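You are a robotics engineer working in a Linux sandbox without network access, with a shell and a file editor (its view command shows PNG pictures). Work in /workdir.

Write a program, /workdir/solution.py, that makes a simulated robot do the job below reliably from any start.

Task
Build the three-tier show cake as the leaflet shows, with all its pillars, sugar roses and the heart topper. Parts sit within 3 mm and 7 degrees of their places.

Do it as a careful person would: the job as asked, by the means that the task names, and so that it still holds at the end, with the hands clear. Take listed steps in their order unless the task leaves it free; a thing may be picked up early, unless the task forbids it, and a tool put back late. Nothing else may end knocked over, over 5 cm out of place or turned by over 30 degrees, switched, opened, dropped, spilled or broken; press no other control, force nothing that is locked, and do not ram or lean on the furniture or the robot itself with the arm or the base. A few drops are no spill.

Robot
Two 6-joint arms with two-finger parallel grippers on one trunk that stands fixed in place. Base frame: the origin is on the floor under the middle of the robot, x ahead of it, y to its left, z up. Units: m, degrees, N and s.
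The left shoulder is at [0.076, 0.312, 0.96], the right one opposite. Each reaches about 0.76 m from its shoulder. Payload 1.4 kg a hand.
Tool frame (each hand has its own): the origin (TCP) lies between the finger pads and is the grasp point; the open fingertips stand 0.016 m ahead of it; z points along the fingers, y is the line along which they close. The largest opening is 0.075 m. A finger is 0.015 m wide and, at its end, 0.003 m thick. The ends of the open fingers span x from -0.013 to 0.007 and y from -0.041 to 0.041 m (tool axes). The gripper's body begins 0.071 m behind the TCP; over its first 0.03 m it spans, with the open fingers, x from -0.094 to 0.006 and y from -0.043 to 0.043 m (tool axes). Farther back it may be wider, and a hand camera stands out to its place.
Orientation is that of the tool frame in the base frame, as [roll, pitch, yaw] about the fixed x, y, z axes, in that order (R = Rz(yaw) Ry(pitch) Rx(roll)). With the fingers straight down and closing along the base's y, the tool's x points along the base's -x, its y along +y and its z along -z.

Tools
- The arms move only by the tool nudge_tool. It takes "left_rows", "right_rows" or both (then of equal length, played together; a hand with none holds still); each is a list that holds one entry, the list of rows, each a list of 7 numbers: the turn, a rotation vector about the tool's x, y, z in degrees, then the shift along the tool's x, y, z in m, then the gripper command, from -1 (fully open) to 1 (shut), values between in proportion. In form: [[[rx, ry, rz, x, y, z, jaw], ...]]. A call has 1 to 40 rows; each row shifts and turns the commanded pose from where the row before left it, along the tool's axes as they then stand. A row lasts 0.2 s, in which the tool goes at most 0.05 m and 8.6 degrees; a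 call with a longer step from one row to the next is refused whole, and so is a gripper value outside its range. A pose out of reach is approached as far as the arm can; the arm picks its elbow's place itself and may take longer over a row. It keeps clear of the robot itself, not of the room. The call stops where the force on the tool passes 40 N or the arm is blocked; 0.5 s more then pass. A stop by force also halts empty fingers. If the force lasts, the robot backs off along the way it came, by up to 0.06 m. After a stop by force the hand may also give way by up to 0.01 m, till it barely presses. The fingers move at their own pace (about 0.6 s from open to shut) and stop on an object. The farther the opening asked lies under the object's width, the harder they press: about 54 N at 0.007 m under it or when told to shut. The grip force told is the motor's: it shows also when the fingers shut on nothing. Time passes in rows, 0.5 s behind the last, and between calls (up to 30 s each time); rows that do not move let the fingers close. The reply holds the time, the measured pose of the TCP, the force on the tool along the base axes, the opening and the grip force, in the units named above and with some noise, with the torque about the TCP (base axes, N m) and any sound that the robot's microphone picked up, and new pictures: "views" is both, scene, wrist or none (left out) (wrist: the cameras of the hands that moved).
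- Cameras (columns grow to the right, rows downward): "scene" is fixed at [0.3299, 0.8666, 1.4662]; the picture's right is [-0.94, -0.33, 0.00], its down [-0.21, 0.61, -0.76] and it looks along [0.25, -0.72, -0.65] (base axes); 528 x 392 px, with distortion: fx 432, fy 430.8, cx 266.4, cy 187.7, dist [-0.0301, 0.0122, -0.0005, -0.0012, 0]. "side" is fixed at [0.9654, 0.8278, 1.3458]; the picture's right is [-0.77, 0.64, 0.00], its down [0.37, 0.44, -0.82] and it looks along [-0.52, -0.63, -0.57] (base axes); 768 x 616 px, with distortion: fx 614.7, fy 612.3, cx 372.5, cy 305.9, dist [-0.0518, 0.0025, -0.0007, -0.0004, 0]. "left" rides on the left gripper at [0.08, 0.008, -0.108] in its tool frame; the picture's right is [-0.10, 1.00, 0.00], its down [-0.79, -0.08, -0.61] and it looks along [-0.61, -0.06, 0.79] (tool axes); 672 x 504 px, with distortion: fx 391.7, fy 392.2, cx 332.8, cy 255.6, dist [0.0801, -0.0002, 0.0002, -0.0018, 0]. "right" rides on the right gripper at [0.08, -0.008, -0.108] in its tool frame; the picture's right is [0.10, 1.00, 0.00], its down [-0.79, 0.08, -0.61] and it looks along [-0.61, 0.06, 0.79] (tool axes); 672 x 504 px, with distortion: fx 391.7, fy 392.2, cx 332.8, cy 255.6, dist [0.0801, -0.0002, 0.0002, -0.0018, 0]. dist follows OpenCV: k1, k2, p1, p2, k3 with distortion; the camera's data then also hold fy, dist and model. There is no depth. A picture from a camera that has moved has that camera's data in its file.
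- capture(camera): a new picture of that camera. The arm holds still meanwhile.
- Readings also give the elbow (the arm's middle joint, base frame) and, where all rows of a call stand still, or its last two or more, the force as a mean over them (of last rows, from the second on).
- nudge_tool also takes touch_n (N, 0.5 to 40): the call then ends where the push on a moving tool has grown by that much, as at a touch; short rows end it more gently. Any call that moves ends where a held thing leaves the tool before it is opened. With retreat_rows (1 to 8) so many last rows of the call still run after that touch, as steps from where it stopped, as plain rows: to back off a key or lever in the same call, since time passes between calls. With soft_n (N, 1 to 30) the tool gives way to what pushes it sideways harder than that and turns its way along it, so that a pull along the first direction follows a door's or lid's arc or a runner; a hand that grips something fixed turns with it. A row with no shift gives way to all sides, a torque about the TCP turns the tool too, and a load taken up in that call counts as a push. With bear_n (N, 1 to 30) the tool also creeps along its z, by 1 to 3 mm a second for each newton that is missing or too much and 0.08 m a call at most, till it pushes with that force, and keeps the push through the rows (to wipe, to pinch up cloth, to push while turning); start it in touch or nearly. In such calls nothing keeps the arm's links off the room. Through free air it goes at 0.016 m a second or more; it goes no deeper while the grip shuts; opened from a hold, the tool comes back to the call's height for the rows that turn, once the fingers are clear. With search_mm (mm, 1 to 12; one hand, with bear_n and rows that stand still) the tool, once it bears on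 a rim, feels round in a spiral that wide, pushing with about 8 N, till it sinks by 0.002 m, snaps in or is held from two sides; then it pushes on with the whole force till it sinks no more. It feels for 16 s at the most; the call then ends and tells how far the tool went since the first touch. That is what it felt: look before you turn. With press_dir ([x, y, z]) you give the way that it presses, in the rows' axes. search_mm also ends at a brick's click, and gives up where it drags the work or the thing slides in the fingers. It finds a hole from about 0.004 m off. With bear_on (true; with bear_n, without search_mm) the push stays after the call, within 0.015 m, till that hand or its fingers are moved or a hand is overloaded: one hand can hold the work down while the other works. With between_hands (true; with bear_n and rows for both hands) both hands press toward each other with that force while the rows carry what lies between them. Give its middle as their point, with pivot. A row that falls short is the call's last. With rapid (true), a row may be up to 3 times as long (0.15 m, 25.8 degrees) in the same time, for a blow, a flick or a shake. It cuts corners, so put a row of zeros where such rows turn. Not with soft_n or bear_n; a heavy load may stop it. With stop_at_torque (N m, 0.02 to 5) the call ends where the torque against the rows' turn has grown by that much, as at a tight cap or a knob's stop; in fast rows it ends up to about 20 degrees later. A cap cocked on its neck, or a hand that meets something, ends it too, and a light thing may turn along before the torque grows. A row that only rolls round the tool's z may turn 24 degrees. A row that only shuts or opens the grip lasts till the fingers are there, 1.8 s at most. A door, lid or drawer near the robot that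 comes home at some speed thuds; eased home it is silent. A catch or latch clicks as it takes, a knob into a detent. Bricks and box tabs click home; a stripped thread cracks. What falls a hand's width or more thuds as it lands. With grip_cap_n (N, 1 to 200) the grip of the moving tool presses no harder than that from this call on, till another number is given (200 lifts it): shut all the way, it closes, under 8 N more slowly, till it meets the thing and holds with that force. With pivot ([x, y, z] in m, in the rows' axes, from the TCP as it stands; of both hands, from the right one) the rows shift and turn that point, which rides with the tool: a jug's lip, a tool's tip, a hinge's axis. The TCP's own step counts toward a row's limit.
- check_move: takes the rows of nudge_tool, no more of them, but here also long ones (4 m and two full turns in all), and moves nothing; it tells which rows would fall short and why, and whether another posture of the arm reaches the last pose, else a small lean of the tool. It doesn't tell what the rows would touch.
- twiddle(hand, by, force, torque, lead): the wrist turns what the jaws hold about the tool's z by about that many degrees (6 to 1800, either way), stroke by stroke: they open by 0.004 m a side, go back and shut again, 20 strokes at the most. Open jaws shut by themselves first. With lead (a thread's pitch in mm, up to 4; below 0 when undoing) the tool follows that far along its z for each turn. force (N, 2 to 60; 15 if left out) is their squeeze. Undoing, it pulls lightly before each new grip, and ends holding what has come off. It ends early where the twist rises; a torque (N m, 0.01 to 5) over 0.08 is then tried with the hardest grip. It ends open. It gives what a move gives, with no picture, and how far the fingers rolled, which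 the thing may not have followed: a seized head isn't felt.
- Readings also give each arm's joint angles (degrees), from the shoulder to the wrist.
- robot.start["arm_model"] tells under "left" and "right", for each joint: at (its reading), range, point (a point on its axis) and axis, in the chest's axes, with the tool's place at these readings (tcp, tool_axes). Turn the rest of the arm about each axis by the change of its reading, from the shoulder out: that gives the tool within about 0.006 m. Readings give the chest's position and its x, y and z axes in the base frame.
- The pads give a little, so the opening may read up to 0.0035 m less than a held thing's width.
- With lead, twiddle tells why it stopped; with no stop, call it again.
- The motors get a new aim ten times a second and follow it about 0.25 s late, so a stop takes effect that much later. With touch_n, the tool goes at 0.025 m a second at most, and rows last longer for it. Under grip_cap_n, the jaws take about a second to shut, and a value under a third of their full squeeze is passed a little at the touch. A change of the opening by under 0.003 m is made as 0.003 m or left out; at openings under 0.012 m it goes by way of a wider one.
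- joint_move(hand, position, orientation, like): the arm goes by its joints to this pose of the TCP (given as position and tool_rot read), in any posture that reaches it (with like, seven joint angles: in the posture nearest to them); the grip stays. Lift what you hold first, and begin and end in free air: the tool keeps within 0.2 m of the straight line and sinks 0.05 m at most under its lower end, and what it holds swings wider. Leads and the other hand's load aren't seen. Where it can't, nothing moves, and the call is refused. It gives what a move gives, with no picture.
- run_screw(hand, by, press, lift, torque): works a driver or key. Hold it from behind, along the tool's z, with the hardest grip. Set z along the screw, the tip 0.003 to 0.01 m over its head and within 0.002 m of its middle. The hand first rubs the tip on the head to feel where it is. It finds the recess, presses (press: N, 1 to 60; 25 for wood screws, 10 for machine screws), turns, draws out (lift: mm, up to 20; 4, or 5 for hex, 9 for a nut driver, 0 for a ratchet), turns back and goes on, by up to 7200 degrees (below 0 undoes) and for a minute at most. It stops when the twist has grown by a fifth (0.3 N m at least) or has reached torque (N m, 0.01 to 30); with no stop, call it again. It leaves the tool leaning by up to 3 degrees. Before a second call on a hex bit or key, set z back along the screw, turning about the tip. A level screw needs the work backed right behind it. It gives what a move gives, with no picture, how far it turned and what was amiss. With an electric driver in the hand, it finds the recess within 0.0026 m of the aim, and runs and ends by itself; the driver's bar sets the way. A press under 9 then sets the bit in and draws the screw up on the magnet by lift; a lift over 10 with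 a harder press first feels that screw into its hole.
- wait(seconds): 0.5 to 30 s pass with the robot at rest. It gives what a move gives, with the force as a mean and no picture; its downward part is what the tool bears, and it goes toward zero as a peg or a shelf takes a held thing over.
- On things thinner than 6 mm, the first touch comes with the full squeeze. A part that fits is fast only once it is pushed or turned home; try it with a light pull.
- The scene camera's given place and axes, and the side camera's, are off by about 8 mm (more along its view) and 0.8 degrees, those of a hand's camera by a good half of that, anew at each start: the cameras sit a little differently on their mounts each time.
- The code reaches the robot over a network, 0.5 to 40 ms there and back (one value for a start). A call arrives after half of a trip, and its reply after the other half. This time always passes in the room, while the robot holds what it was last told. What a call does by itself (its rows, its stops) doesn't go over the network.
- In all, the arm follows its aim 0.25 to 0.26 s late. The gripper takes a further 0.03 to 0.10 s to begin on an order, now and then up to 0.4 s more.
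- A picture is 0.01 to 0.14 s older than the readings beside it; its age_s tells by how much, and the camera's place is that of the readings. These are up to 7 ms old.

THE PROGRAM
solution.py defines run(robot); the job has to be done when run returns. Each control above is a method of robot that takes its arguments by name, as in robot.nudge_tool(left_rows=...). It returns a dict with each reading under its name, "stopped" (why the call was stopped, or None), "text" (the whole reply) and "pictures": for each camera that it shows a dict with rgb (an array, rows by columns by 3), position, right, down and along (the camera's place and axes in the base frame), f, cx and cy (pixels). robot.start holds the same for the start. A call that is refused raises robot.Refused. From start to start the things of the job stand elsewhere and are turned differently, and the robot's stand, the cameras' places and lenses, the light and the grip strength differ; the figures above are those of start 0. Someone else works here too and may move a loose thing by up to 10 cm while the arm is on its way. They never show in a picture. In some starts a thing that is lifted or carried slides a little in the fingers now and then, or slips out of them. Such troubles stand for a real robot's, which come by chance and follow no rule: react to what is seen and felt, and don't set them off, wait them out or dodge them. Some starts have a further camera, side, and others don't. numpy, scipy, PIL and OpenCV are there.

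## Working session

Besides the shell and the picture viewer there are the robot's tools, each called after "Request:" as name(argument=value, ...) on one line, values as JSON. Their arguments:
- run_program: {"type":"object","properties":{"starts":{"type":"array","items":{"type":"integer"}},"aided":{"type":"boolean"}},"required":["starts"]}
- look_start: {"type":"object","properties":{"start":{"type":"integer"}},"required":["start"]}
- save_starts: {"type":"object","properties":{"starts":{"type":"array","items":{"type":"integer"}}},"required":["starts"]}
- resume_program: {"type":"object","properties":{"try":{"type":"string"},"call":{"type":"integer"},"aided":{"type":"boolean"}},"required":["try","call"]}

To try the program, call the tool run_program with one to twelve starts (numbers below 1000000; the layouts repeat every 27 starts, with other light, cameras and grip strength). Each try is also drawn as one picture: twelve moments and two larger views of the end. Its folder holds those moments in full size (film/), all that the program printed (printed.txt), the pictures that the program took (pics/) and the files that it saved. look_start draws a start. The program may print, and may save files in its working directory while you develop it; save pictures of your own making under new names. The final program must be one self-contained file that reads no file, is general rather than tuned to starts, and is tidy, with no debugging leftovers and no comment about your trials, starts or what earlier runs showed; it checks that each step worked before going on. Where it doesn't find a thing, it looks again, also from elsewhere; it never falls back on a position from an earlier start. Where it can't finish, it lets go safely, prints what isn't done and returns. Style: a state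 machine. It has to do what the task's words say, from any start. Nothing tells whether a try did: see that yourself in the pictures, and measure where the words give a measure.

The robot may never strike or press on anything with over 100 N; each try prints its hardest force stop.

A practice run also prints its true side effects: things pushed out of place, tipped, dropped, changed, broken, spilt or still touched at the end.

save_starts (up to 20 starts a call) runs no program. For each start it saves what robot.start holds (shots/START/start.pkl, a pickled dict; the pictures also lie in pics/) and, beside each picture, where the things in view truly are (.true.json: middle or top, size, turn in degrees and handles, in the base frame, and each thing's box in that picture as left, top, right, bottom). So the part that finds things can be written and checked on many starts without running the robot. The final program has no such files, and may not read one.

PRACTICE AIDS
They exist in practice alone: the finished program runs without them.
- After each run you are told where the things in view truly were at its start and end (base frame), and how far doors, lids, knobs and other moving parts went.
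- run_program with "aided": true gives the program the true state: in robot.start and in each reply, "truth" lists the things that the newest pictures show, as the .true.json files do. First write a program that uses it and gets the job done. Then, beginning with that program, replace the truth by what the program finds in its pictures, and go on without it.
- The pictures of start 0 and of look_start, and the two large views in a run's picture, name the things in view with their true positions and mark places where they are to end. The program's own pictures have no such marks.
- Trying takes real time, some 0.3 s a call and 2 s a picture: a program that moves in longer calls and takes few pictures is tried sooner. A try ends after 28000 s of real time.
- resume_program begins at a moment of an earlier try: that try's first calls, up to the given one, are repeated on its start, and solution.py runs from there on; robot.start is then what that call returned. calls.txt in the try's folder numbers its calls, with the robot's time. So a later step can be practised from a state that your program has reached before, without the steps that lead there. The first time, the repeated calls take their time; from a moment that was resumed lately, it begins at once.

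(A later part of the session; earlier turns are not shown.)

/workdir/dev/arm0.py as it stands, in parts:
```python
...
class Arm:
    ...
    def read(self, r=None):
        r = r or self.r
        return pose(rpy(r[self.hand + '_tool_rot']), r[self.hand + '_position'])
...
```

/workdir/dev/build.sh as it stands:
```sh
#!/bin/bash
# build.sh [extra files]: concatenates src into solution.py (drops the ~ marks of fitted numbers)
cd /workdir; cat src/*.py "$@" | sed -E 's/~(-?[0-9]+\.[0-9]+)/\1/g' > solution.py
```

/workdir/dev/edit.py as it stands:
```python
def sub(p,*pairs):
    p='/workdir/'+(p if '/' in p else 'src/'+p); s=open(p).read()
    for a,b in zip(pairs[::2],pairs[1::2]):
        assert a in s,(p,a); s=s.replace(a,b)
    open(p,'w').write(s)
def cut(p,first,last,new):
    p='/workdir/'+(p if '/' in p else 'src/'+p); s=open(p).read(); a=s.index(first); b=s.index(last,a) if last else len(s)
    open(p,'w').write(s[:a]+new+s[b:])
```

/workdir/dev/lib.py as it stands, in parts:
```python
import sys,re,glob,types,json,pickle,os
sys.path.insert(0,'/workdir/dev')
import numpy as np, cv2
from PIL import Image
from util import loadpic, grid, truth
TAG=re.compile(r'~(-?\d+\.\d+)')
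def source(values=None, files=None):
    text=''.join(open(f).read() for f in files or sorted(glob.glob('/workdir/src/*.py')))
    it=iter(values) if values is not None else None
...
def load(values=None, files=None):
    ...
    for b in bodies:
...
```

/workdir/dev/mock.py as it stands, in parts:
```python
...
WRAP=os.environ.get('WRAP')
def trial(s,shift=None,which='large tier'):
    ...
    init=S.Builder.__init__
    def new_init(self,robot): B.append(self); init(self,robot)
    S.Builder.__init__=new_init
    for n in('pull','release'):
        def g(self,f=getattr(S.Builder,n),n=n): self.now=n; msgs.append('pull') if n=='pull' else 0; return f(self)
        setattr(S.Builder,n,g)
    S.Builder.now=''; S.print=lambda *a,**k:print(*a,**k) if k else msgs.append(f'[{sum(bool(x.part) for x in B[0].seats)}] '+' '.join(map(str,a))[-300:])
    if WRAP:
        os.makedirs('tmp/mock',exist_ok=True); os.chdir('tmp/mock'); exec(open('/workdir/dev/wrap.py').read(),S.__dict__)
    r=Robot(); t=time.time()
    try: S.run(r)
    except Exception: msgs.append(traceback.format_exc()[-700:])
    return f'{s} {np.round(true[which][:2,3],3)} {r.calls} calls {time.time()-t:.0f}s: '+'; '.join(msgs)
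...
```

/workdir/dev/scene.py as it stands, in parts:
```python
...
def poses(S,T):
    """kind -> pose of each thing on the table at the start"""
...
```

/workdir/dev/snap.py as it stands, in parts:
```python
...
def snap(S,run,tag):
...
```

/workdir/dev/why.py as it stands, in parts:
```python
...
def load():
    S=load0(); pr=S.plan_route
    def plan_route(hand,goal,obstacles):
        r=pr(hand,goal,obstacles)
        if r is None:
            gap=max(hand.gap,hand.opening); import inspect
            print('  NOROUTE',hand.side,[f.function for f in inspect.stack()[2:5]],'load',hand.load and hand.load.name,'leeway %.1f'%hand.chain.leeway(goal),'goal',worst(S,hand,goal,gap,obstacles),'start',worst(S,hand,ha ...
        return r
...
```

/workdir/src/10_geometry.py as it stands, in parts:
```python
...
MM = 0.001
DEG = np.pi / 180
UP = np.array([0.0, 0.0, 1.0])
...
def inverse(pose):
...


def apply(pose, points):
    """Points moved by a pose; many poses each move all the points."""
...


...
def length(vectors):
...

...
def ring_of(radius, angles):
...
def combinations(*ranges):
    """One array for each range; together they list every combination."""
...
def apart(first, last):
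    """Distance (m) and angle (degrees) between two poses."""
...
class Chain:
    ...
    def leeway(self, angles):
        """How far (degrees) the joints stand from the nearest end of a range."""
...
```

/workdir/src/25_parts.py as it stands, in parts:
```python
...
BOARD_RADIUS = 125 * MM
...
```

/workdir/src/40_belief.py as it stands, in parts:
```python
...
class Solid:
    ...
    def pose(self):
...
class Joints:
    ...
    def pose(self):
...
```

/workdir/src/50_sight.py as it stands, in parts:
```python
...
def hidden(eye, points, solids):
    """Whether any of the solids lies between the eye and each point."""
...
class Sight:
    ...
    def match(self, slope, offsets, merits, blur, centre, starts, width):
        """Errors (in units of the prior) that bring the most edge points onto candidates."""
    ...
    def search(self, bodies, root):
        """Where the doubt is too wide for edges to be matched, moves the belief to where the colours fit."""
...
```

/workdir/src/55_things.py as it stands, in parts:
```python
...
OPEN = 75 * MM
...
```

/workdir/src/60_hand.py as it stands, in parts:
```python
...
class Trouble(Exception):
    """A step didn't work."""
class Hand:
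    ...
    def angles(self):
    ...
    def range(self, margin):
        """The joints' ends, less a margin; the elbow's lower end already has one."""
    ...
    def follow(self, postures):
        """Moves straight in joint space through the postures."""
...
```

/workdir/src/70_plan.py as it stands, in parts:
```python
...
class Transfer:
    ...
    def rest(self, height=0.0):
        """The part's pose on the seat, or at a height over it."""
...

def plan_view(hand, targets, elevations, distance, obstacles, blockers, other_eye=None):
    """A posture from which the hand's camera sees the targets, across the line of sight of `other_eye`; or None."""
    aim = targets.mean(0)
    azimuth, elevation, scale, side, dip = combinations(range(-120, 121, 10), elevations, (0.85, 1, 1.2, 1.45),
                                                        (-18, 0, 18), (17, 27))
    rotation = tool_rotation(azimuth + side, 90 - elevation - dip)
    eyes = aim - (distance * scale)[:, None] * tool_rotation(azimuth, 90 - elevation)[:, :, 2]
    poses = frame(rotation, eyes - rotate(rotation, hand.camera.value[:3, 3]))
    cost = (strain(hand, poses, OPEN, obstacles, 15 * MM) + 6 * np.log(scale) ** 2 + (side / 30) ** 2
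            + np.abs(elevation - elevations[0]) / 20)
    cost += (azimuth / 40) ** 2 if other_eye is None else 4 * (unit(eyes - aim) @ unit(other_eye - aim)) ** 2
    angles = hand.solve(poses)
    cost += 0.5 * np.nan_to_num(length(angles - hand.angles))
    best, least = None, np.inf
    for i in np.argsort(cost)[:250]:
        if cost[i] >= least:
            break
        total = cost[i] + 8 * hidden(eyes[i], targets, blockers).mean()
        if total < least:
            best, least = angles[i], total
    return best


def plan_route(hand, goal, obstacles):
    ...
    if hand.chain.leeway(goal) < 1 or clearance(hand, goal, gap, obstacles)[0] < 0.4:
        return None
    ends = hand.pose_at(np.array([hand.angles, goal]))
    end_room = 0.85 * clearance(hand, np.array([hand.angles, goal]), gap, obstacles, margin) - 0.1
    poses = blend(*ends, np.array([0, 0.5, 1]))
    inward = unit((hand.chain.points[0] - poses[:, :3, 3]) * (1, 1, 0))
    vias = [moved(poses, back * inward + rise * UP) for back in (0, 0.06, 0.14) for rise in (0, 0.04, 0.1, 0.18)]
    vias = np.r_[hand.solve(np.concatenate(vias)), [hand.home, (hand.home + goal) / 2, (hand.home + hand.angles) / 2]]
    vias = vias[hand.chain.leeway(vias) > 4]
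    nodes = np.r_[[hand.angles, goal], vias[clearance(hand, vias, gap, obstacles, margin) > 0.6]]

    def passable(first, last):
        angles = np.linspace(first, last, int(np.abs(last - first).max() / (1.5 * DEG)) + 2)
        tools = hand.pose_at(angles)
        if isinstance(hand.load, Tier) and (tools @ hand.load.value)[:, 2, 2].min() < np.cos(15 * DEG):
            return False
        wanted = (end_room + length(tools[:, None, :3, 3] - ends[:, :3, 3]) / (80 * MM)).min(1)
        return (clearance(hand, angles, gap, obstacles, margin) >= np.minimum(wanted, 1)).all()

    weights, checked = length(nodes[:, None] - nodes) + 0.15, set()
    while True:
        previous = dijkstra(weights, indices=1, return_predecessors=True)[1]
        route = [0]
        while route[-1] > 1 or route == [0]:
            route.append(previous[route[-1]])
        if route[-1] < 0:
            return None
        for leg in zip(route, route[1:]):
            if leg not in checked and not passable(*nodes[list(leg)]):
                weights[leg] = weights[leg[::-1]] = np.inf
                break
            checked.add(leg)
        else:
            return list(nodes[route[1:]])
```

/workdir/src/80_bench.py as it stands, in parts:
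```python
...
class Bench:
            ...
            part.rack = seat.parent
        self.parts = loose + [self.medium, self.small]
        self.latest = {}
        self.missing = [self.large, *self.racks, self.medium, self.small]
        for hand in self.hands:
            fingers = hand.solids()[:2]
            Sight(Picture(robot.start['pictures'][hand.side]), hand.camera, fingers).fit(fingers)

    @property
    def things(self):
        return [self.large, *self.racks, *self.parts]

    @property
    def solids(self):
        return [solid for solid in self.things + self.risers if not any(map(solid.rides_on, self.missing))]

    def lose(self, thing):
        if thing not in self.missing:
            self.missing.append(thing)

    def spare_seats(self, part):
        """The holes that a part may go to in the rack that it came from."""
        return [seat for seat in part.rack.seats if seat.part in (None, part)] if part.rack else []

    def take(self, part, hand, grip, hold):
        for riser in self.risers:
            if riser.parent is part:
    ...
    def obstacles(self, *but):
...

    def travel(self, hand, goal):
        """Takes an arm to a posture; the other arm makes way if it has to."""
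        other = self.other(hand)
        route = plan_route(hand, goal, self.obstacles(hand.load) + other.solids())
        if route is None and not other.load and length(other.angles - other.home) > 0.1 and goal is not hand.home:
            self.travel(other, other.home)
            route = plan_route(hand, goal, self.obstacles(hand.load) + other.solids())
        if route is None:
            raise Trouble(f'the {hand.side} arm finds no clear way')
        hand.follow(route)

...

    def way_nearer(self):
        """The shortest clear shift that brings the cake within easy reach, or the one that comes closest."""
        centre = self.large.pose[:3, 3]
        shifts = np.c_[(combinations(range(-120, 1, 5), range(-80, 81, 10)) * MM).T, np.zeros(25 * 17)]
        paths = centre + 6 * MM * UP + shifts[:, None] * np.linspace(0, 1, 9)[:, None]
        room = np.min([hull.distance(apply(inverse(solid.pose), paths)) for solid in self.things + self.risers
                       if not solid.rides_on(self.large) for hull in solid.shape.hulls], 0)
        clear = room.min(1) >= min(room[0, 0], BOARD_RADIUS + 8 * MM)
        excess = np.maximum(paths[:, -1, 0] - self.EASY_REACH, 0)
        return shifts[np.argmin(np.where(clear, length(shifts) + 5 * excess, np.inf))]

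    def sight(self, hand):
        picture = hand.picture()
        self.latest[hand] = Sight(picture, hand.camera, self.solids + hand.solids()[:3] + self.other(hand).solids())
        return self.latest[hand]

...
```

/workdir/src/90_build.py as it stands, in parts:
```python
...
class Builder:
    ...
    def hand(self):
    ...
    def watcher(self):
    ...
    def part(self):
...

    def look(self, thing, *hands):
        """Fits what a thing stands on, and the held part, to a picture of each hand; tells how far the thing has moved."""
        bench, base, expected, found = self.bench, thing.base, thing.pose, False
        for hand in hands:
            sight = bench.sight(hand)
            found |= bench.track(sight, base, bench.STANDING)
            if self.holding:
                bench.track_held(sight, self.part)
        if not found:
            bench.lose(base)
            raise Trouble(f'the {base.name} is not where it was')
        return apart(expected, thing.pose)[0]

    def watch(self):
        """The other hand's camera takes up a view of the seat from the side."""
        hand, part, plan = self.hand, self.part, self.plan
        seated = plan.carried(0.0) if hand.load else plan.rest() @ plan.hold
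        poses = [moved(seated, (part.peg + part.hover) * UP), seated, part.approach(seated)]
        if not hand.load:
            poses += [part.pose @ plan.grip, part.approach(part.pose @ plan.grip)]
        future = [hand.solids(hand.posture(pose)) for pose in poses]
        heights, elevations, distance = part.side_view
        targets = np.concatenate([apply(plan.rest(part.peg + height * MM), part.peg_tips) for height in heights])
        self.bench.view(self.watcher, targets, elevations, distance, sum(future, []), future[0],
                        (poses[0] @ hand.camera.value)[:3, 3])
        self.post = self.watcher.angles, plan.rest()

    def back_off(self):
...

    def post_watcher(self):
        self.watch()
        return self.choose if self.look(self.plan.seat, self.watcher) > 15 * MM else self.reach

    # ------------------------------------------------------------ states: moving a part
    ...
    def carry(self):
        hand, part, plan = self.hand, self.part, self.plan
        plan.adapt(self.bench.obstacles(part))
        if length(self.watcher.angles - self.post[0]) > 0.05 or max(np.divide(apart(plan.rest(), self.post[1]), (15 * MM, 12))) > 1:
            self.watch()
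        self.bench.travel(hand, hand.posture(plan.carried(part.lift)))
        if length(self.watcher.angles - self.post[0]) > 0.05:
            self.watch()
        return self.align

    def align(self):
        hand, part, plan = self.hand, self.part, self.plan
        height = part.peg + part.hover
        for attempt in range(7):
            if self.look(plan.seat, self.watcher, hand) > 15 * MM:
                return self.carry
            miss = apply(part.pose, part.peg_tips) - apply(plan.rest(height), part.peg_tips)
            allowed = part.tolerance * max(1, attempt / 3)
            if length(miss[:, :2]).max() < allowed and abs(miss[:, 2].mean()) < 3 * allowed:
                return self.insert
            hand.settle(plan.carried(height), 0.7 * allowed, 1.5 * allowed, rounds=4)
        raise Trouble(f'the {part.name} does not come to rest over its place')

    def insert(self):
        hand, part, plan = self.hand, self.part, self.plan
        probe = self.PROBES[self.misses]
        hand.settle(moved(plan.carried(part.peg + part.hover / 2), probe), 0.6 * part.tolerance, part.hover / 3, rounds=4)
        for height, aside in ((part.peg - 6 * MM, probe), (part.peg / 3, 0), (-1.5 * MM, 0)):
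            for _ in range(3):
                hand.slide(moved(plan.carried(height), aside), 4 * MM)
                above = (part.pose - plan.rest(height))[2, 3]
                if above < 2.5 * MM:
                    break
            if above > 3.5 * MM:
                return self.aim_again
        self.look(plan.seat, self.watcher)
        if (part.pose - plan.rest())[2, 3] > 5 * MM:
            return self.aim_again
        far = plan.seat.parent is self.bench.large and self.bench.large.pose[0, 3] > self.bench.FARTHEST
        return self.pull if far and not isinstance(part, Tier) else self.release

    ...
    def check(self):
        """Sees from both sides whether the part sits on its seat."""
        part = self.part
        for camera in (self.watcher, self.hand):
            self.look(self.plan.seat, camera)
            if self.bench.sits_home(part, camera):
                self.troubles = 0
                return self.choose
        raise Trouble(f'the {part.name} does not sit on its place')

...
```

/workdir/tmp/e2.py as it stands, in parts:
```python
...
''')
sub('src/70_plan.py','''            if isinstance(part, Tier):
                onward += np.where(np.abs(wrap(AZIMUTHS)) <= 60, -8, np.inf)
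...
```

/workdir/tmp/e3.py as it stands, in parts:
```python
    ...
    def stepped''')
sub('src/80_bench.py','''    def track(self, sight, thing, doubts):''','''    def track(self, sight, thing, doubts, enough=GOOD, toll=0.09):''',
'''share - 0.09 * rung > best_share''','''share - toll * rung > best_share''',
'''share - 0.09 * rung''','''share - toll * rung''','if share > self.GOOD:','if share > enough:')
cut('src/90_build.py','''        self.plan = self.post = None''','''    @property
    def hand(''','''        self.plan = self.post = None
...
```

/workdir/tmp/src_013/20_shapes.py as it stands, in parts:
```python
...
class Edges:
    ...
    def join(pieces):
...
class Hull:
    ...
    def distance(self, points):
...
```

```bash
cd /workdir && python3 - <<'EOF'
import sys; sys.path.insert(0,'/workdir/dev')
from edit import *
sub('70_plan.py',"def plan_view(","def plan_views(",
'''"""A posture from which the hand's camera sees the targets, across the line of sight of `other_eye`; or None."""''',
'''"""Postures from which the hand's camera sees the targets, across the line of sight of `other_eye`; the best first."""''')
cut('70_plan.py',"    best, least = None, np.inf","def plan_route",'''    order = [i for i in np.argsort(cost)[:200] if np.isfinite(cost[i])]
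    for i in order:
        cost[i] += 8 * hidden(eyes[i], targets, blockers).mean()
    chosen = []
    for i in sorted(order, key=lambda i: cost[i]):
        if all(length(angles[i] - posture) > 0.35 for posture in chosen):
            chosen.append(angles[i])
    return chosen[:4]


''')
sub('70_plan.py',"""    vias = vias[hand.chain.leeway(vias) > 4]
""","""    scattered = vias[hand.chain.leeway(vias) > 4] + np.random.default_rng(0).normal(0, 15 * DEG, (1, 6))
    vias = np.r_[vias, scattered]
    vias = vias[hand.chain.leeway(vias) > 4]
""")
sub('70_plan.py',"""    scattered = vias[hand.chain.leeway(vias) > 4] + np.random.default_rng(0).normal(0, 15 * DEG, (1, 6))
    vias = np.r_[vias, scattered]
""","""    vias = np.r_[vias, vias + np.random.default_rng(0).normal(0, 15 * DEG, vias.shape)]
""","""    while True:
        previous""","""    for _ in range(300):
        previous""","""            return list(nodes[route[1:]])
""","""            return list(nodes[route[1:]])
    return None
""")
cut('80_bench.py',"    def travel(self","    def way_nearer",'''    def reach_any(self, hand, goals):
        """Takes an arm to the first of some postures that it has a way to; the other arm makes way if it has to."""
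        other = self.other(hand)
        for goal in goals:
            route = plan_route(hand, goal, self.obstacles(hand.load) + other.solids() + [other.load] * bool(other.load))
            if route is None and not other.load and length(other.angles - other.home) > 0.1 and goal is not hand.home:
                return self.reach_any(other, [other.home]) and self.reach_any(hand, goals)
            if route is not None:
                hand.follow(route)
                return True
        return False

    def travel(self, hand, goal):
        if not self.reach_any(hand, [goal]):
            raise Trouble(f'the {hand.side} arm finds no clear way')

    def view(self, hand, targets, elevations, distance, keep_clear=(), blockers=(), other_eye=None):
        """Takes the hand's camera to where it sees the targets; tells whether it got to such a place."""
        busy = self.other(hand).solids() if self.other(hand).load else []
        hand.opening = OPEN
        return self.reach_any(hand, plan_views(hand, targets, elevations, distance, self.obstacles() + busy + list(keep_clear),
                                               self.solids + list(blockers), other_eye))

''')
sub('80_bench.py'," + [other.load] * bool(other.load)","")
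sub('90_build.py',"""        self.bench.view(self.watcher, targets, elevations, distance, sum(future, []), future[0],
                        (poses[0] @ hand.camera.value)[:3, 3])
        self.post = self.watcher.angles, plan.rest()
""","""        posted = self.bench.view(self.watcher, targets, elevations, distance, sum(future, []), future[0],
                                 (poses[0] @ hand.camera.value)[:3, 3])
        self.post = (self.watcher.angles, plan.rest()) if posted else None
""",
"""    def look(self, thing""",'''    @property
    def watching(self):
        """Whether the other hand stands at a post that suits the plan."""
        return (self.post is not None and length(self.watcher.angles - self.post[0]) < 0.05
                and np.less(apart(self.plan.rest(), self.post[1]), (15 * MM, 12)).all())

    @property
    def eyes(self):
        return [self.watcher] * self.watching + [self.hand]

    def look(self, thing''',
"""        self.watch()
        return self.choose if self.look(self.plan.seat, self.watcher) > 15 * MM else self.reach
""","""        if self.watcher.chain.points[0, 1] * self.part.pose[1, 3] > 0.02:
            return self.reach
        self.watch()
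        return self.choose if self.watching and self.look(self.plan.seat, self.watcher) > 15 * MM else self.reach
""",
"""        if length(self.watcher.angles - self.post[0]) > 0.05 or max(np.divide(apart(plan.rest(), self.post[1]), (15 * MM, 12))) > 1:
            self.watch()
""","""        if self.watching and self.look(plan.seat, self.watcher) > 15 * MM:
            return self.carry
""",
"""        if length(self.watcher.angles - self.post[0]) > 0.05:
""","""        if not self.watching:
""",
"self.look(plan.seat, self.watcher, hand)","self.look(plan.seat, *self.eyes)",
"""        self.look(plan.seat, self.watcher)
        if (part""","""        self.look(plan.seat, self.eyes[0])
        if (part""",
"for camera in (self.watcher, self.hand):","for camera in self.eyes:",
"""    def post_watcher(self):
""",'''    def post_watcher(self):
        """The other hand goes to its post now, unless the part stands on its side of the table."""
        self.post = None
''')
EOF
grep -n "plan_view" dev/*.py | head -3; (timeout 570 python3 -u dev/why.py 0 6 > tmp/a.txt 2>&1 & timeout 570 python3 -u dev/why.py 0 6 0.085 -0.04 > tmp/b.txt 2>&1; wait); cat tmp/a.txt tmp/b.txt | uniq | sed -E 's/ +/ /g; s/\. / /g' | cut -c1-200
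```

```text
0 [0.609 0.034] 12 calls 4s: Traceback (most recent call last):
 File "/workdir/dev/mock.py", line 57, in trial
 try: S.run(r)
 ~~~~~^^^
 File "sol", line 1958, in run
 File "sol", line 1694, in run
 File "sol", line 1853, in align
 File "sol", line 1726, in eyes
TypeError: can't multiply sequence by non-int of type 'numpy.bool'

1 [0.604 0.026] 11 calls 4s: Traceback (most recent call last):
 File "/workdir/dev/mock.py", line 57, in trial
 try: S.run(r)
 ~~~~~^^^
 File "sol", line 1958, in run
 File "sol", line 1694, in run
 File "sol", line 1853, in align
 File "sol", line 1726, in eyes
TypeError: can't multiply sequence by non-int of type 'numpy.bool'

2 [0.568 0.03 ] 12 calls 4s: Traceback (most recent call last):
 File "/workdir/dev/mock.py", line 57, in trial
 try: S.run(r)
 ~~~~~^^^
 File "sol", line 1958, in run
 File "sol", line 1694, in run
 File "sol", line 1853, in align
 File "sol", line 1726, in eyes
TypeError: can't multiply sequence by non-int of type 'numpy.bool'

3 [0.608 0.028] 12 calls 4s: Traceback (most recent call last):
 File "/workdir/dev/mock.py", line 57, in trial
 try: S.run(r)
 ~~~~~^^^
 File "sol", line 1958, in run
 File "sol", line 1694, in run
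 File "sol", line 1853, in align
 File "sol", line 1726, in eyes
TypeError: can't multiply sequence by non-int of type 'numpy.bool'

4 [0.604 0.016] 12 calls 5s: Traceback (most recent call last):
 File "/workdir/dev/mock.py", line 57, in trial
 try: S.run(r)
 ~~~~~^^^
 File "sol", line 1958, in run
 File "sol", line 1694, in run
 File "sol", line 1853, in align
 File "sol", line 1726, in eyes
TypeError: can't multiply sequence by non-int of type 'numpy.bool'

5 [0.582 0.028] 17 calls 6s: Traceback (most recent call last):
 File "/workdir/dev/mock.py", line 57, in trial
 try: S.run(r)
 ~~~~~^^^
 File "sol", line 1958, in run
 File "sol", line 1694, in run
 File "sol", line 1853, in align
 File "sol", line 1726, in eyes
TypeError: can't multiply sequence by non-int of type 'numpy.bool'

0 [ 0.694 -0.006] 13 calls 4s: Traceback (most recent call last):
 File "/workdir/dev/mock.py", line 57, in trial
 try: S.run(r)
 ~~~~~^^^
 File "sol", line 1958, in run
 File "sol", line 1694, in run
 File "sol", line 1853, in align
 File "sol", line 1726, in eyes
TypeError: can't multiply sequence by non-int of type 'numpy.bool'

1 [ 0.689 -0.014] 11 calls 3s: Traceback (most recent call last):
 File "/workdir/dev/mock.py", line 57, in trial
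 try: S.run(r)
 ~~~~~^^^
 File "sol", line 1958, in run
 File "sol", line 1694, in run
 File "sol", line 1853, in align
 File "sol", line 1726, in eyes
TypeError: can't multiply sequence by non-int of type 'numpy.bool'

2 [ 0.653 -0.01 ] 12 calls 3s: Traceback (most recent call last):
 File "/workdir/dev/mock.py", line 57, in trial
 try: S.run(r)
 ~~~~~^^^
 File "sol", line 1958, in run
 File "sol", line 1694, in run
 File "sol", line 1853, in align
 File "sol", line 1726, in eyes
TypeError: can't multiply sequence by non-int of type 'numpy.bool'

3 [ 0.693 -0.012] 13 calls 3s: Traceback (most recent call last):
 File "/workdir/dev/mock.py", line 57, in trial
 try: S.run(r)
 ~~~~~^^^
 File "sol", line 1958, in run
 File "sol", line 1694, in run
 File "sol", line 1853, in align
 File "sol", line 1726, in eyes
TypeError: can't multiply sequence by non-int of type 'numpy.bool'

4 [ 0.689 -0.024] 13 calls 4s: Traceback (most recent call last):
 File "/workdir/dev/mock.py", line 57, in trial
 try: S.run(r)
 ~~~~~^^^
 File "sol", line 1958, in run
 File "sol", line 1694, in run
 File "sol", line 1853, in align
 File "sol", line 1726, in eyes
TypeError: can't multiply sequence by non-int of type 'numpy.bool'

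5 [ 0.667 -0.012] 17 calls 5s: Traceback (most recent call last):
 File "/workdir/dev/mock.py", line 57, in trial
 try: S.run(r)
 ~~~~~^^^
 File "sol", line 1958, in run
 File "sol", line 1694, in run
 File "sol", line 1853, in align
 File "sol", line 1726, in eyes
TypeError: can't multiply sequence by non-int of type 'numpy.bool'
```

```bash
cd /workdir && python3 - <<'EOF'
import sys; sys.path.insert(0,'/workdir/dev')
from edit import *
sub('90_build.py',"return [self.watcher] * self.watching + [self.hand]","return [self.watcher, self.hand] if self.watching else [self.hand]",
"""        if self.watching and self.look(plan.seat, self.watcher) > 15 * MM:
            return self.carry
""","")
sub('dev/mock.py',"traceback.format_exc()[-700:]","' '.join(traceback.format_exc().split('\\n')[-4:])")
EOF
(timeout 570 python3 -u dev/why.py 0 6 > tmp/a.txt 2>&1 & timeout 570 python3 -u dev/why.py 0 6 0.085 -0.04 > tmp/b.txt 2>&1; wait); cat tmp/a.txt tmp/b.txt | uniq | grep -v "NOROUTE.*'arm')" | sed -E 's/ +/ /g; s/\. / /g' | cut -c1-200; grep -c NOROUTE tmp/a.txt tmp/b.txt
```

```text
0 [0.609 0.034] 267 calls 69s: [14] the cake is built
1 [0.604 0.026] 264 calls 73s: [14] the cake is built
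2 [0.568 0.03 ] 266 calls 75s: [14] the cake is built
3 [0.608 0.028] 265 calls 66s: [14] the cake is built
4 [0.604 0.016] 266 calls 70s: [14] the cake is built
5 [0.582 0.028] 270 calls 73s: [14] the cake is built
0 [0.654 0.074] 277 calls 65s: pull; [14] the cake is built
1 [ 0.629 -0.014] 271 calls 68s: pull; [14] the cake is built
2 [ 0.653 -0.01 ] 266 calls 67s: [14] the cake is built
3 [ 0.628 -0.012] 272 calls 71s: pull; [14] the cake is built
4 [0.629 0.006] 274 calls 68s: pull; [14] the cake is built
5 [ 0.627 -0.022] 276 calls 70s: pull; [14] the cake is built
tmp/a.txt:14
tmp/b.txt:15
```

```bash
cd /workdir && python3 - <<'EOF'
import sys; sys.path.insert(0,'/workdir/dev')
from edit import *
cut('80_bench.py',"    def way_nearer","    def sight(",'''    def way_nearer(self):
        """The shortest clear shift that brings the cake within easy reach, or the one that comes closest."""
        x, y = combinations(range(-120, 1, 5), range(-60, 61, 10)) * MM
        shifts, rim = np.c_[x, y, 0 * x], np.c_[ring_of(BOARD_RADIUS, range(0, 360, 10)), np.full(36, 38 * MM)]
        paths = apply(self.large.pose, rim) + shifts[:, None, None] * np.linspace(0, 1, 6)[:, None, None]
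        room = np.min([hull.distance(apply(inverse(solid.pose), paths - 4 * MM * UP)).min(2)
                       for solid in (*self.racks, self.medium, self.small) for hull in solid.shape.hulls], 0)
        clear = room.min(1) >= min(room[0, 0] - MM, 8 * MM)
        excess = np.maximum(self.large.pose[0, 3] + x - self.EASY_REACH, 0)
        return shifts[np.argmin(np.where(clear, length(shifts) + 5 * excess, np.inf))]

''')
sub('80_bench.py',"np.full(36, 38 * MM)","np.full(36, 34 * MM)","paths - 4 * MM * UP","paths")
EOF
dev/build.sh dev/wrap.py; (WRAP=1 timeout 570 python3 -u dev/mock.py 7 8 > tmp/a.txt 2>&1 & timeout 570 python3 -u dev/mock.py 0 1 0.085 -0.04 > tmp/b.txt 2>&1; wait); cat tmp/a.txt tmp/b.txt | cut -c1-300
```

```text
7 [0.596 0.026] 263 calls 79s: [14] the cake is built; [14] placed 14/14, 434 calls, 171 pictures, 79 s
0 [0.629 0.004] 274 calls 63s: pull; [14] the cake is built
```

Request:
run_program(starts=[0,1,2,7,10,20], aided=true)

```text
start 0: the program ran to its end; ended at 730 s after 550 calls; force stops 0; side effects: none; picture: runs/015_start0/film.png
truly, at the start (base frame, m): large dummy tier middle [0.609, 0.034, 0.783], turned -94.0 degrees; medium dummy tier middle [0.57, 0.42, 0.803], turned -61.0 degrees; small dummy tier middle [0.478, -0.335, 0.798], turned -43.0 degrees; long pillar middle [0.469, 0.271, 0.794], turned 87.0 degrees; short pillar middle [0.466, 0.215, 0.786], turned 87.0 degrees; long pillar middle [0.527, 0.268, 0.794], turned 87.0 degrees; short pillar middle [0.524, 0.212, 0.786], turned 87.0 degrees; long pillar middle [0.584, 0.265, 0.794], turned 87.0 degrees; short pillar middle [0.581, 0.209, 0.786], turned 87.0 degrees; pink sugar rose middle [0.472, -0.213, 0.774], turned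 -120.0 degrees; pink sugar rose middle [0.53, -0.157, 0.774], turned 140.0 degrees; pink sugar rose middle [0.588, -0.213, 0.774], turned -20.0 degrees; red sugar rose middle [0.472, -0.157, 0.778], turned 90.0 degrees; yellow sugar rose middle [0.53, -0.213, 0.774], turned -70.0 degrees; heart topper middle [0.588, -0.157, 0.793], turned -90.0 degrees; wooden riser middle [0.478, -0.335, 0.758], turned 112.0 degrees
truly, at the end (base frame, m): large dummy tier middle [0.609, 0.034, 0.783], turned -94.0 degrees; medium dummy tier middle [0.609, 0.035, 0.916], turned -94.0 degrees; small dummy tier middle [0.609, 0.035, 1.023], turned -94.0 degrees; long pillar middle [0.655, 0.031, 0.845], turned 85.0 degrees; short pillar middle [0.643, 0.033, 0.965], turned 100.0 degrees; long pillar middle [0.589, 0.076, 0.845], turned 85.0 degrees; short pillar middle [0.594, 0.065, 0.965], turned 85.0 degrees; long pillar middle [0.583, -0.004, 0.845], turned 88.0 degrees; short pillar middle [0.59, 0.007, 0.965], turned 112.0 degrees; pink sugar rose middle [0.643, -0.035, 0.825], turned -124.0 degrees; pink sugar rose middle [0.651, 0.098, 0.825], turned 147.0 degrees; pink sugar rose middle [0.531, 0.04, 0.825], turned -24.0 degrees; red sugar rose middle [0.609, 0.035, 0.829], turned 86.0 degrees; yellow sugar rose middle [0.609, 0.035, 0.953], turned -59.0 degrees; heart topper middle [0.609, 0.034, 1.074], turned -93.0 degrees; wooden riser middle [0.478, -0.335, 0.758], turned 112.0 degrees
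the cake is built
placed 14/14, 550 calls, 186 pictures, 1069 s

start 1: the program ran to its end; ended at 720 s after 558 calls; force stops 0; side effects: none; picture: runs/015_start1/film.png
truly, at the start (base frame, m): large dummy tier middle [0.604, 0.026, 0.783], turned -89.0 degrees; medium dummy tier middle [0.535, 0.451, 0.803], turned -47.0 degrees; small dummy tier middle [0.688, -0.34, 0.798], turned -41.0 degrees; long pillar middle [0.458, 0.268, 0.794], turned 92.0 degrees; short pillar middle [0.46, 0.213, 0.786], turned 92.0 degrees; long pillar middle [0.516, 0.27, 0.794], turned 92.0 degrees; short pillar middle [0.518, 0.214, 0.786], turned 92.0 degrees; long pillar middle [0.574, 0.272, 0.794], turned 92.0 degrees; short pillar middle [0.576, 0.216, 0.786], turned 92.0 degrees; pink sugar rose middle [0.453, -0.199, 0.774], turned -121.0 degrees; pink sugar rose middle [0.512, -0.144, 0.774], turned 139.0 degrees; pink sugar rose middle [0.569, -0.201, 0.774], turned -21.0 degrees; red sugar rose middle [0.454, -0.143, 0.778], turned 89.0 degrees; yellow sugar rose middle [0.511, -0.2, 0.774], turned -71.0 degrees; heart topper middle [0.57, -0.145, 0.793], turned -91.0 degrees; wooden riser middle [0.535, 0.451, 0.758], turned 108.0 degrees
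truly, at the end (base frame, m): large dummy tier middle [0.604, 0.026, 0.783], turned -89.0 degrees; medium dummy tier middle [0.605, 0.025, 0.916], turned -90.0 degrees; small dummy tier middle [0.606, 0.026, 1.023], turned -90.0 degrees; long pillar middle [0.651, 0.026, 0.845], turned 90.0 degrees; short pillar middle [0.639, 0.025, 0.965], turned 111.0 degrees; long pillar middle [0.581, 0.065, 0.845], turned 91.0 degrees; short pillar middle [0.588, 0.055, 0.965], turned 66.0 degrees; long pillar middle [0.582, -0.015, 0.845], turned 91.0 degrees; short pillar middle [0.589, -0.004, 0.965], turned 91.0 degrees; pink sugar rose middle [0.644, -0.041, 0.825], turned -119.0 degrees; pink sugar rose middle [0.643, 0.094, 0.825], turned 142.0 degrees; pink sugar rose middle [0.527, 0.025, 0.825], turned -20.0 degrees; red sugar rose middle [0.605, 0.026, 0.829], turned 92.0 degrees; yellow sugar rose middle [0.605, 0.026, 0.953], turned -71.0 degrees; heart topper middle [0.606, 0.025, 1.074], turned -89.0 degrees; wooden riser middle [0.535, 0.451, 0.758], turned 108.0 degrees
the long pillar does not sit on its place
the cake is built
placed 14/14, 558 calls, 187 pictures, 1036 s

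start 2: the program ran to its end; ended at 695 s after 533 calls; force stops 0; side effects: none; picture: runs/015_start2/film.png
truly, at the start (base frame, m): large dummy tier middle [0.568, 0.03, 0.783], turned -89.0 degrees; medium dummy tier middle [0.486, 0.44, 0.803], turned -77.0 degrees; small dummy tier middle [0.601, -0.324, 0.798], turned -71.0 degrees; long pillar middle [0.444, 0.264, 0.794], turned 91.0 degrees; short pillar middle [0.445, 0.208, 0.786], turned 91.0 degrees; long pillar middle [0.502, 0.265, 0.794], turned 91.0 degrees; short pillar middle [0.503, 0.209, 0.786], turned 91.0 degrees; long pillar middle [0.56, 0.266, 0.794], turned 91.0 degrees; short pillar middle [0.561, 0.21, 0.786], turned 91.0 degrees; pink sugar rose middle [0.482, -0.202, 0.774], turned -119.0 degrees; pink sugar rose middle [0.538, -0.145, 0.774], turned 141.0 degrees; pink sugar rose middle [0.598, -0.199, 0.774], turned -19.0 degrees; red sugar rose middle [0.48, -0.146, 0.778], turned 91.0 degrees; yellow sugar rose middle [0.54, -0.201, 0.774], turned -69.0 degrees; heart topper middle [0.596, -0.143, 0.793], turned -89.0 degrees; wooden riser middle [0.486, 0.44, 0.758], turned 78.0 degrees
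truly, at the end (base frame, m): large dummy tier middle [0.569, 0.03, 0.783], turned -89.0 degrees; medium dummy tier middle [0.568, 0.029, 0.916], turned -89.0 degrees; small dummy tier middle [0.568, 0.03, 1.023], turned -89.0 degrees; long pillar middle [0.615, 0.03, 0.845], turned 91.0 degrees; short pillar middle [0.602, 0.03, 0.965], turned 97.0 degrees; long pillar middle [0.545, 0.069, 0.845], turned 91.0 degrees; short pillar middle [0.55, 0.058, 0.965], turned 91.0 degrees; long pillar middle [0.546, -0.011, 0.845], turned 91.0 degrees; short pillar middle [0.551, 0.0, 0.965], turned 95.0 degrees; pink sugar rose middle [0.608, 0.098, 0.825], turned -104.0 degrees; pink sugar rose middle [0.609, -0.038, 0.825], turned 141.0 degrees; pink sugar rose middle [0.49, 0.029, 0.825], turned -19.0 degrees; red sugar rose middle [0.569, 0.031, 0.829], turned 91.0 degrees; yellow sugar rose middle [0.568, 0.03, 0.953], turned -68.0 degrees; heart topper middle [0.568, 0.03, 1.074], turned -88.0 degrees; wooden riser middle [0.486, 0.44, 0.758], turned 78.0 degrees
the cake is built
placed 14/14, 533 calls, 187 pictures, 1026 s

start 7: the program ran to its end; ended at 735 s after 560 calls; force stops 0; side effects: none; picture: runs/015_start7/film.png
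truly, at the start (base frame, m): large dummy tier middle [0.596, 0.026, 0.783], turned -90.0 degrees; medium dummy tier middle [0.571, 0.446, 0.803], turned -86.0 degrees; small dummy tier middle [0.522, -0.364, 0.798], turned -30.0 degrees; long pillar middle [0.446, 0.264, 0.794], turned 91.0 degrees; short pillar middle [0.447, 0.208, 0.786], turned 91.0 degrees; long pillar middle [0.504, 0.265, 0.794], turned 91.0 degrees; short pillar middle [0.505, 0.209, 0.786], turned 91.0 degrees; long pillar middle [0.562, 0.266, 0.794], turned 91.0 degrees; short pillar middle [0.563, 0.21, 0.786], turned 91.0 degrees; pink sugar rose middle [0.463, -0.208, 0.774], turned -122.0 degrees; pink sugar rose middle [0.522, -0.154, 0.774], turned 138.0 degrees; pink sugar rose middle [0.579, -0.212, 0.774], turned -22.0 degrees; red sugar rose middle [0.464, -0.152, 0.778], turned 88.0 degrees; yellow sugar rose middle [0.521, -0.21, 0.774], turned -72.0 degrees; heart topper middle [0.58, -0.156, 0.793], turned -92.0 degrees; wooden riser middle [0.522, -0.364, 0.758], turned 125.0 degrees
truly, at the end (base frame, m): large dummy tier middle [0.596, 0.026, 0.783], turned -90.0 degrees; medium dummy tier middle [0.596, 0.025, 0.916], turned -90.0 degrees; small dummy tier middle [0.595, 0.024, 1.023], turned -90.0 degrees; long pillar middle [0.642, 0.025, 0.845], turned 89.0 degrees; short pillar middle [0.63, 0.024, 0.965], turned 110.0 degrees; long pillar middle [0.573, 0.065, 0.845], turned 90.0 degrees; short pillar middle [0.579, 0.054, 0.965], turned 91.0 degrees; long pillar middle [0.573, -0.015, 0.845], turned 90.0 degrees; short pillar middle [0.579, -0.005, 0.965], turned 90.0 degrees; pink sugar rose middle [0.635, -0.042, 0.825], turned -120.0 degrees; pink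 sugar rose middle [0.636, 0.092, 0.825], turned 139.0 degrees; pink sugar rose middle [0.519, 0.025, 0.825], turned -21.0 degrees; red sugar rose middle [0.597, 0.026, 0.829], turned 90.0 degrees; yellow sugar rose middle [0.596, 0.024, 0.953], turned -71.0 degrees; heart topper middle [0.596, 0.025, 1.074], turned -90.0 degrees; wooden riser middle [0.522, -0.364, 0.758], turned 125.0 degrees
the cake is built
placed 14/14, 560 calls, 183 pictures, 1002 s

start 10: the program ran to its end; ended at 702 s after 517 calls; force stops 0; side effects: none; picture: runs/015_start10/film.png
truly, at the start (base frame, m): large dummy tier middle [0.542, 0.033, 0.783], turned -97.0 degrees; medium dummy tier middle [0.635, 0.406, 0.803], turned -96.0 degrees; small dummy tier middle [0.523, -0.341, 0.798], turned -74.0 degrees; long pillar middle [0.472, 0.273, 0.794], turned 90.0 degrees; short pillar middle [0.472, 0.217, 0.786], turned 90.0 degrees; long pillar middle [0.53, 0.273, 0.794], turned 90.0 degrees; short pillar middle [0.53, 0.217, 0.786], turned 90.0 degrees; long pillar middle [0.588, 0.273, 0.794], turned 90.0 degrees; short pillar middle [0.588, 0.217, 0.786], turned 90.0 degrees; pink sugar rose middle [0.463, -0.211, 0.774], turned -119.0 degrees; pink sugar rose middle [0.521, -0.154, 0.774], turned 141.0 degrees; pink sugar rose middle [0.579, -0.209, 0.774], turned -19.0 degrees; red sugar rose middle [0.463, -0.155, 0.778], turned 91.0 degrees; yellow sugar rose middle [0.521, -0.21, 0.774], turned -69.0 degrees; heart topper middle [0.579, -0.153, 0.793], turned -89.0 degrees; wooden riser middle [0.523, -0.341, 0.758], turned 81.0 degrees
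truly, at the end (base frame, m): large dummy tier middle [0.542, 0.033, 0.783], turned -97.0 degrees; medium dummy tier middle [0.542, 0.032, 0.916], turned -97.0 degrees; small dummy tier middle [0.542, 0.032, 1.023], turned -96.0 degrees; long pillar middle [0.587, 0.027, 0.845], turned 83.0 degrees; short pillar middle [0.575, 0.028, 0.965], turned 83.0 degrees; long pillar middle [0.524, 0.075, 0.845], turned 83.0 degrees; short pillar middle [0.528, 0.063, 0.965], turned 85.0 degrees; long pillar middle [0.514, -0.004, 0.845], turned 83.0 degrees; short pillar middle [0.522, 0.005, 0.965], turned 84.0 degrees; pink sugar rose middle [0.589, 0.096, 0.825], turned -127.0 degrees; pink sugar rose middle [0.573, -0.038, 0.825], turned 133.0 degrees; pink sugar rose middle [0.465, 0.042, 0.825], turned -30.0 degrees; red sugar rose middle [0.542, 0.034, 0.829], turned 83.0 degrees; yellow sugar rose middle [0.542, 0.033, 0.953], turned -77.0 degrees; heart topper middle [0.542, 0.031, 1.074], turned -95.0 degrees; wooden riser middle [0.523, -0.341, 0.758], turned 81.0 degrees
the cake is built
placed 14/14, 517 calls, 174 pictures, 1020 s

start 20: the program ran to its end; ended at 728 s after 566 calls; force stops 0; side effects: none; picture: runs/015_start20/film.png
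truly, at the start (base frame, m): large dummy tier middle [0.53, 0.033, 0.783], turned -94.0 degrees; medium dummy tier middle [0.531, 0.406, 0.803], turned -84.0 degrees; small dummy tier middle [0.644, -0.371, 0.798], turned -34.0 degrees; long pillar middle [0.472, 0.273, 0.794], turned 90.0 degrees; short pillar middle [0.472, 0.217, 0.786], turned 90.0 degrees; long pillar middle [0.53, 0.273, 0.794], turned 90.0 degrees; short pillar middle [0.53, 0.217, 0.786], turned 90.0 degrees; long pillar middle [0.588, 0.273, 0.794], turned 90.0 degrees; short pillar middle [0.588, 0.217, 0.786], turned 90.0 degrees; pink sugar rose middle [0.48, -0.204, 0.774], turned -118.0 degrees; pink sugar rose middle [0.536, -0.146, 0.774], turned 142.0 degrees; pink sugar rose middle [0.596, -0.2, 0.774], turned -18.0 degrees; red sugar rose middle [0.478, -0.148, 0.778], turned 92.0 degrees; yellow sugar rose middle [0.538, -0.202, 0.774], turned -68.0 degrees; heart topper middle [0.594, -0.144, 0.793], turned -88.0 degrees; pillar rack middle [0.53, 0.245, 0.758], turned -90.0 degrees
truly, at the end (base frame, m): large dummy tier middle [0.53, 0.033, 0.783], turned -94.0 degrees; medium dummy tier middle [0.53, 0.033, 0.916], turned -94.0 degrees; small dummy tier middle [0.53, 0.034, 1.023], turned 27.0 degrees; short pillar middle [0.564, 0.031, 0.965], turned 86.0 degrees; long pillar middle [0.51, 0.074, 0.845], turned 87.0 degrees; short pillar middle [0.515, 0.064, 0.965], turned 87.0 degrees; long pillar middle [0.505, -0.005, 0.845], turned 86.0 degrees; short pillar middle [0.512, 0.005, 0.965], turned 87.0 degrees; pink sugar rose middle [0.573, 0.099, 0.825], turned -125.0 degrees; pink sugar rose middle [0.565, -0.036, 0.825], turned 136.0 degrees; pink sugar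 rose middle [0.453, 0.039, 0.825], turned -23.0 degrees; red sugar rose middle [0.53, 0.034, 0.829], turned 88.0 degrees; yellow sugar rose middle [0.531, 0.033, 0.953], turned -73.0 degrees; heart topper middle [0.53, 0.034, 1.074], turned -94.0 degrees; wooden riser middle [0.531, 0.406, 0.758], turned 71.0 degrees; pillar rack middle [0.53, 0.245, 0.758], turned -90.0 degrees
the cake is built
placed 14/14, 566 calls, 184 pictures, 1020 s
```

```bash
cd /workdir && cp -r src tmp/src_015
cat > dev/rep.py <<'EOF'
import sys,re,glob,collections,numpy as np
for d in sorted(glob.glob('/workdir/runs/%03d_start*'%int(sys.argv[1]))):
    L=open(d+'/log.txt').read().split('\n'); part=''; ev=[]; rounds=0; C=collections.Counter(); state=''; pics=0; off=[]; lo=[]
    for l in L:
        m=re.match(r'== (\w+) \[.*?c(\d+)\] ?(.*)',l)
        if m:
            if state=='align' and pics>=10: ev.append(f'{part}:align{pics//2}')
            state=m.group(1); pics=0; c=m.group(2)
            if state=='reach': part=''.join(w[0] for w in m.group(3).split()[:3]).replace('htl','hL').replace('htr','hR')
            if state in('aim_again','pull','recover','give_up','search','put_back'): ev.append(f'{part}:{state}@{c}')
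        if re.match(r'\s+pic',l):
            n=int(re.match(r'\s+pic(\d+)',l).group(1)); mv=float(re.search(r'moved ([\d.]+)',l).group(1)); an=float(re.search(r'mm ([\d.]+)deg',l).group(1))
            if 'inhand' not in l and state=='align': pics+=1
            if state!='survey' and 'FAIL' in l: C['failH' if 'inhand' in l else 'failS']+=1
            if 'inhand' in l and 'ok' in l and (mv>4.5 or an>7): ev.append(f'{part}:slid{mv:.0f}/{an:.0f}°p{n}')
            if 'inhand' not in l and state!='survey' and mv>12: ev.append(f'{part}:moved{mv:.0f}p{n}')
            if 'inhand' not in l and state!='survey' and 'ok' in l: lo.append(float(l.split(' moved')[0].split()[-1].lstrip('r')))
        if re.search('STOPPED|SOUND|REACH|TROUBLE|Error',l): ev.append(l.strip()[:90])
        m=re.search(r'sits .* (True|False) \[.(.*?).\] off (\[.*?\]) lean ([\d.]+)',l)
        if m:
            if m.group(1)=='False': ev.append(f'{part}:nosit({m.group(2)} {m.group(3)} {m.group(4)})p{n}')
            else: off.append(np.linalg.norm(eval(m.group(3))))
    print(d.split('_')[-1],L[-2],dict(C),'minshare %.2f'%min(lo or [0]),'maxoff %.1f'%max(off or [0]),'|',' '.join(ev)[:int(sys.argv[2]) if len(sys.argv)>2 else 700])
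EOF
python3 dev/rep.py 15; python3 -c "
import cv2; im=cv2.imread('/workdir/runs/015_start1/film.png'); print(im.shape)"; ls runs/015_start1/film
```

```text
start0 END 14 {'failH': 6, 'failS': 1} minshare 0.78 maxoff 2.0 | mtl:slid5/2°p95 mtl:slid6/2°p96
start1 END 14 {'failH': 4, 'failS': 1} minshare 0.15 maxoff 1.5 | lpl:nosit(0.88 [1.6, 2.4, -1.4] 1.9)p65 lpl:nosit(0.32 [10.0, 11.0, -1.4] 8.7)p66 TROUBLE the long pillar does not sit on its place lpl:recover@191
start10 END 14 {'failH': 5} minshare 0.75 maxoff 2.7 | prr:slid4/8°p44 prr:align5
start2 END 14 {'failH': 7, 'failS': 1} minshare 0.70 maxoff 1.9 | 
start20 END 14 {'failH': 6, 'failS': 1} minshare 0.75 maxoff 2.1 | yrr:align5
start7 END 14 {'failH': 5, 'failS': 1} minshare 0.73 maxoff 2.7 | 
(1000, 1280, 3)
00_0s.png
01_29s.png
02_61s.png
03_90s.png
04_120s.png
05_167s.png
06_215s.png
07_304s.png
08_386s.png
09_480s.png
10_660s.png
11_720s.png
```

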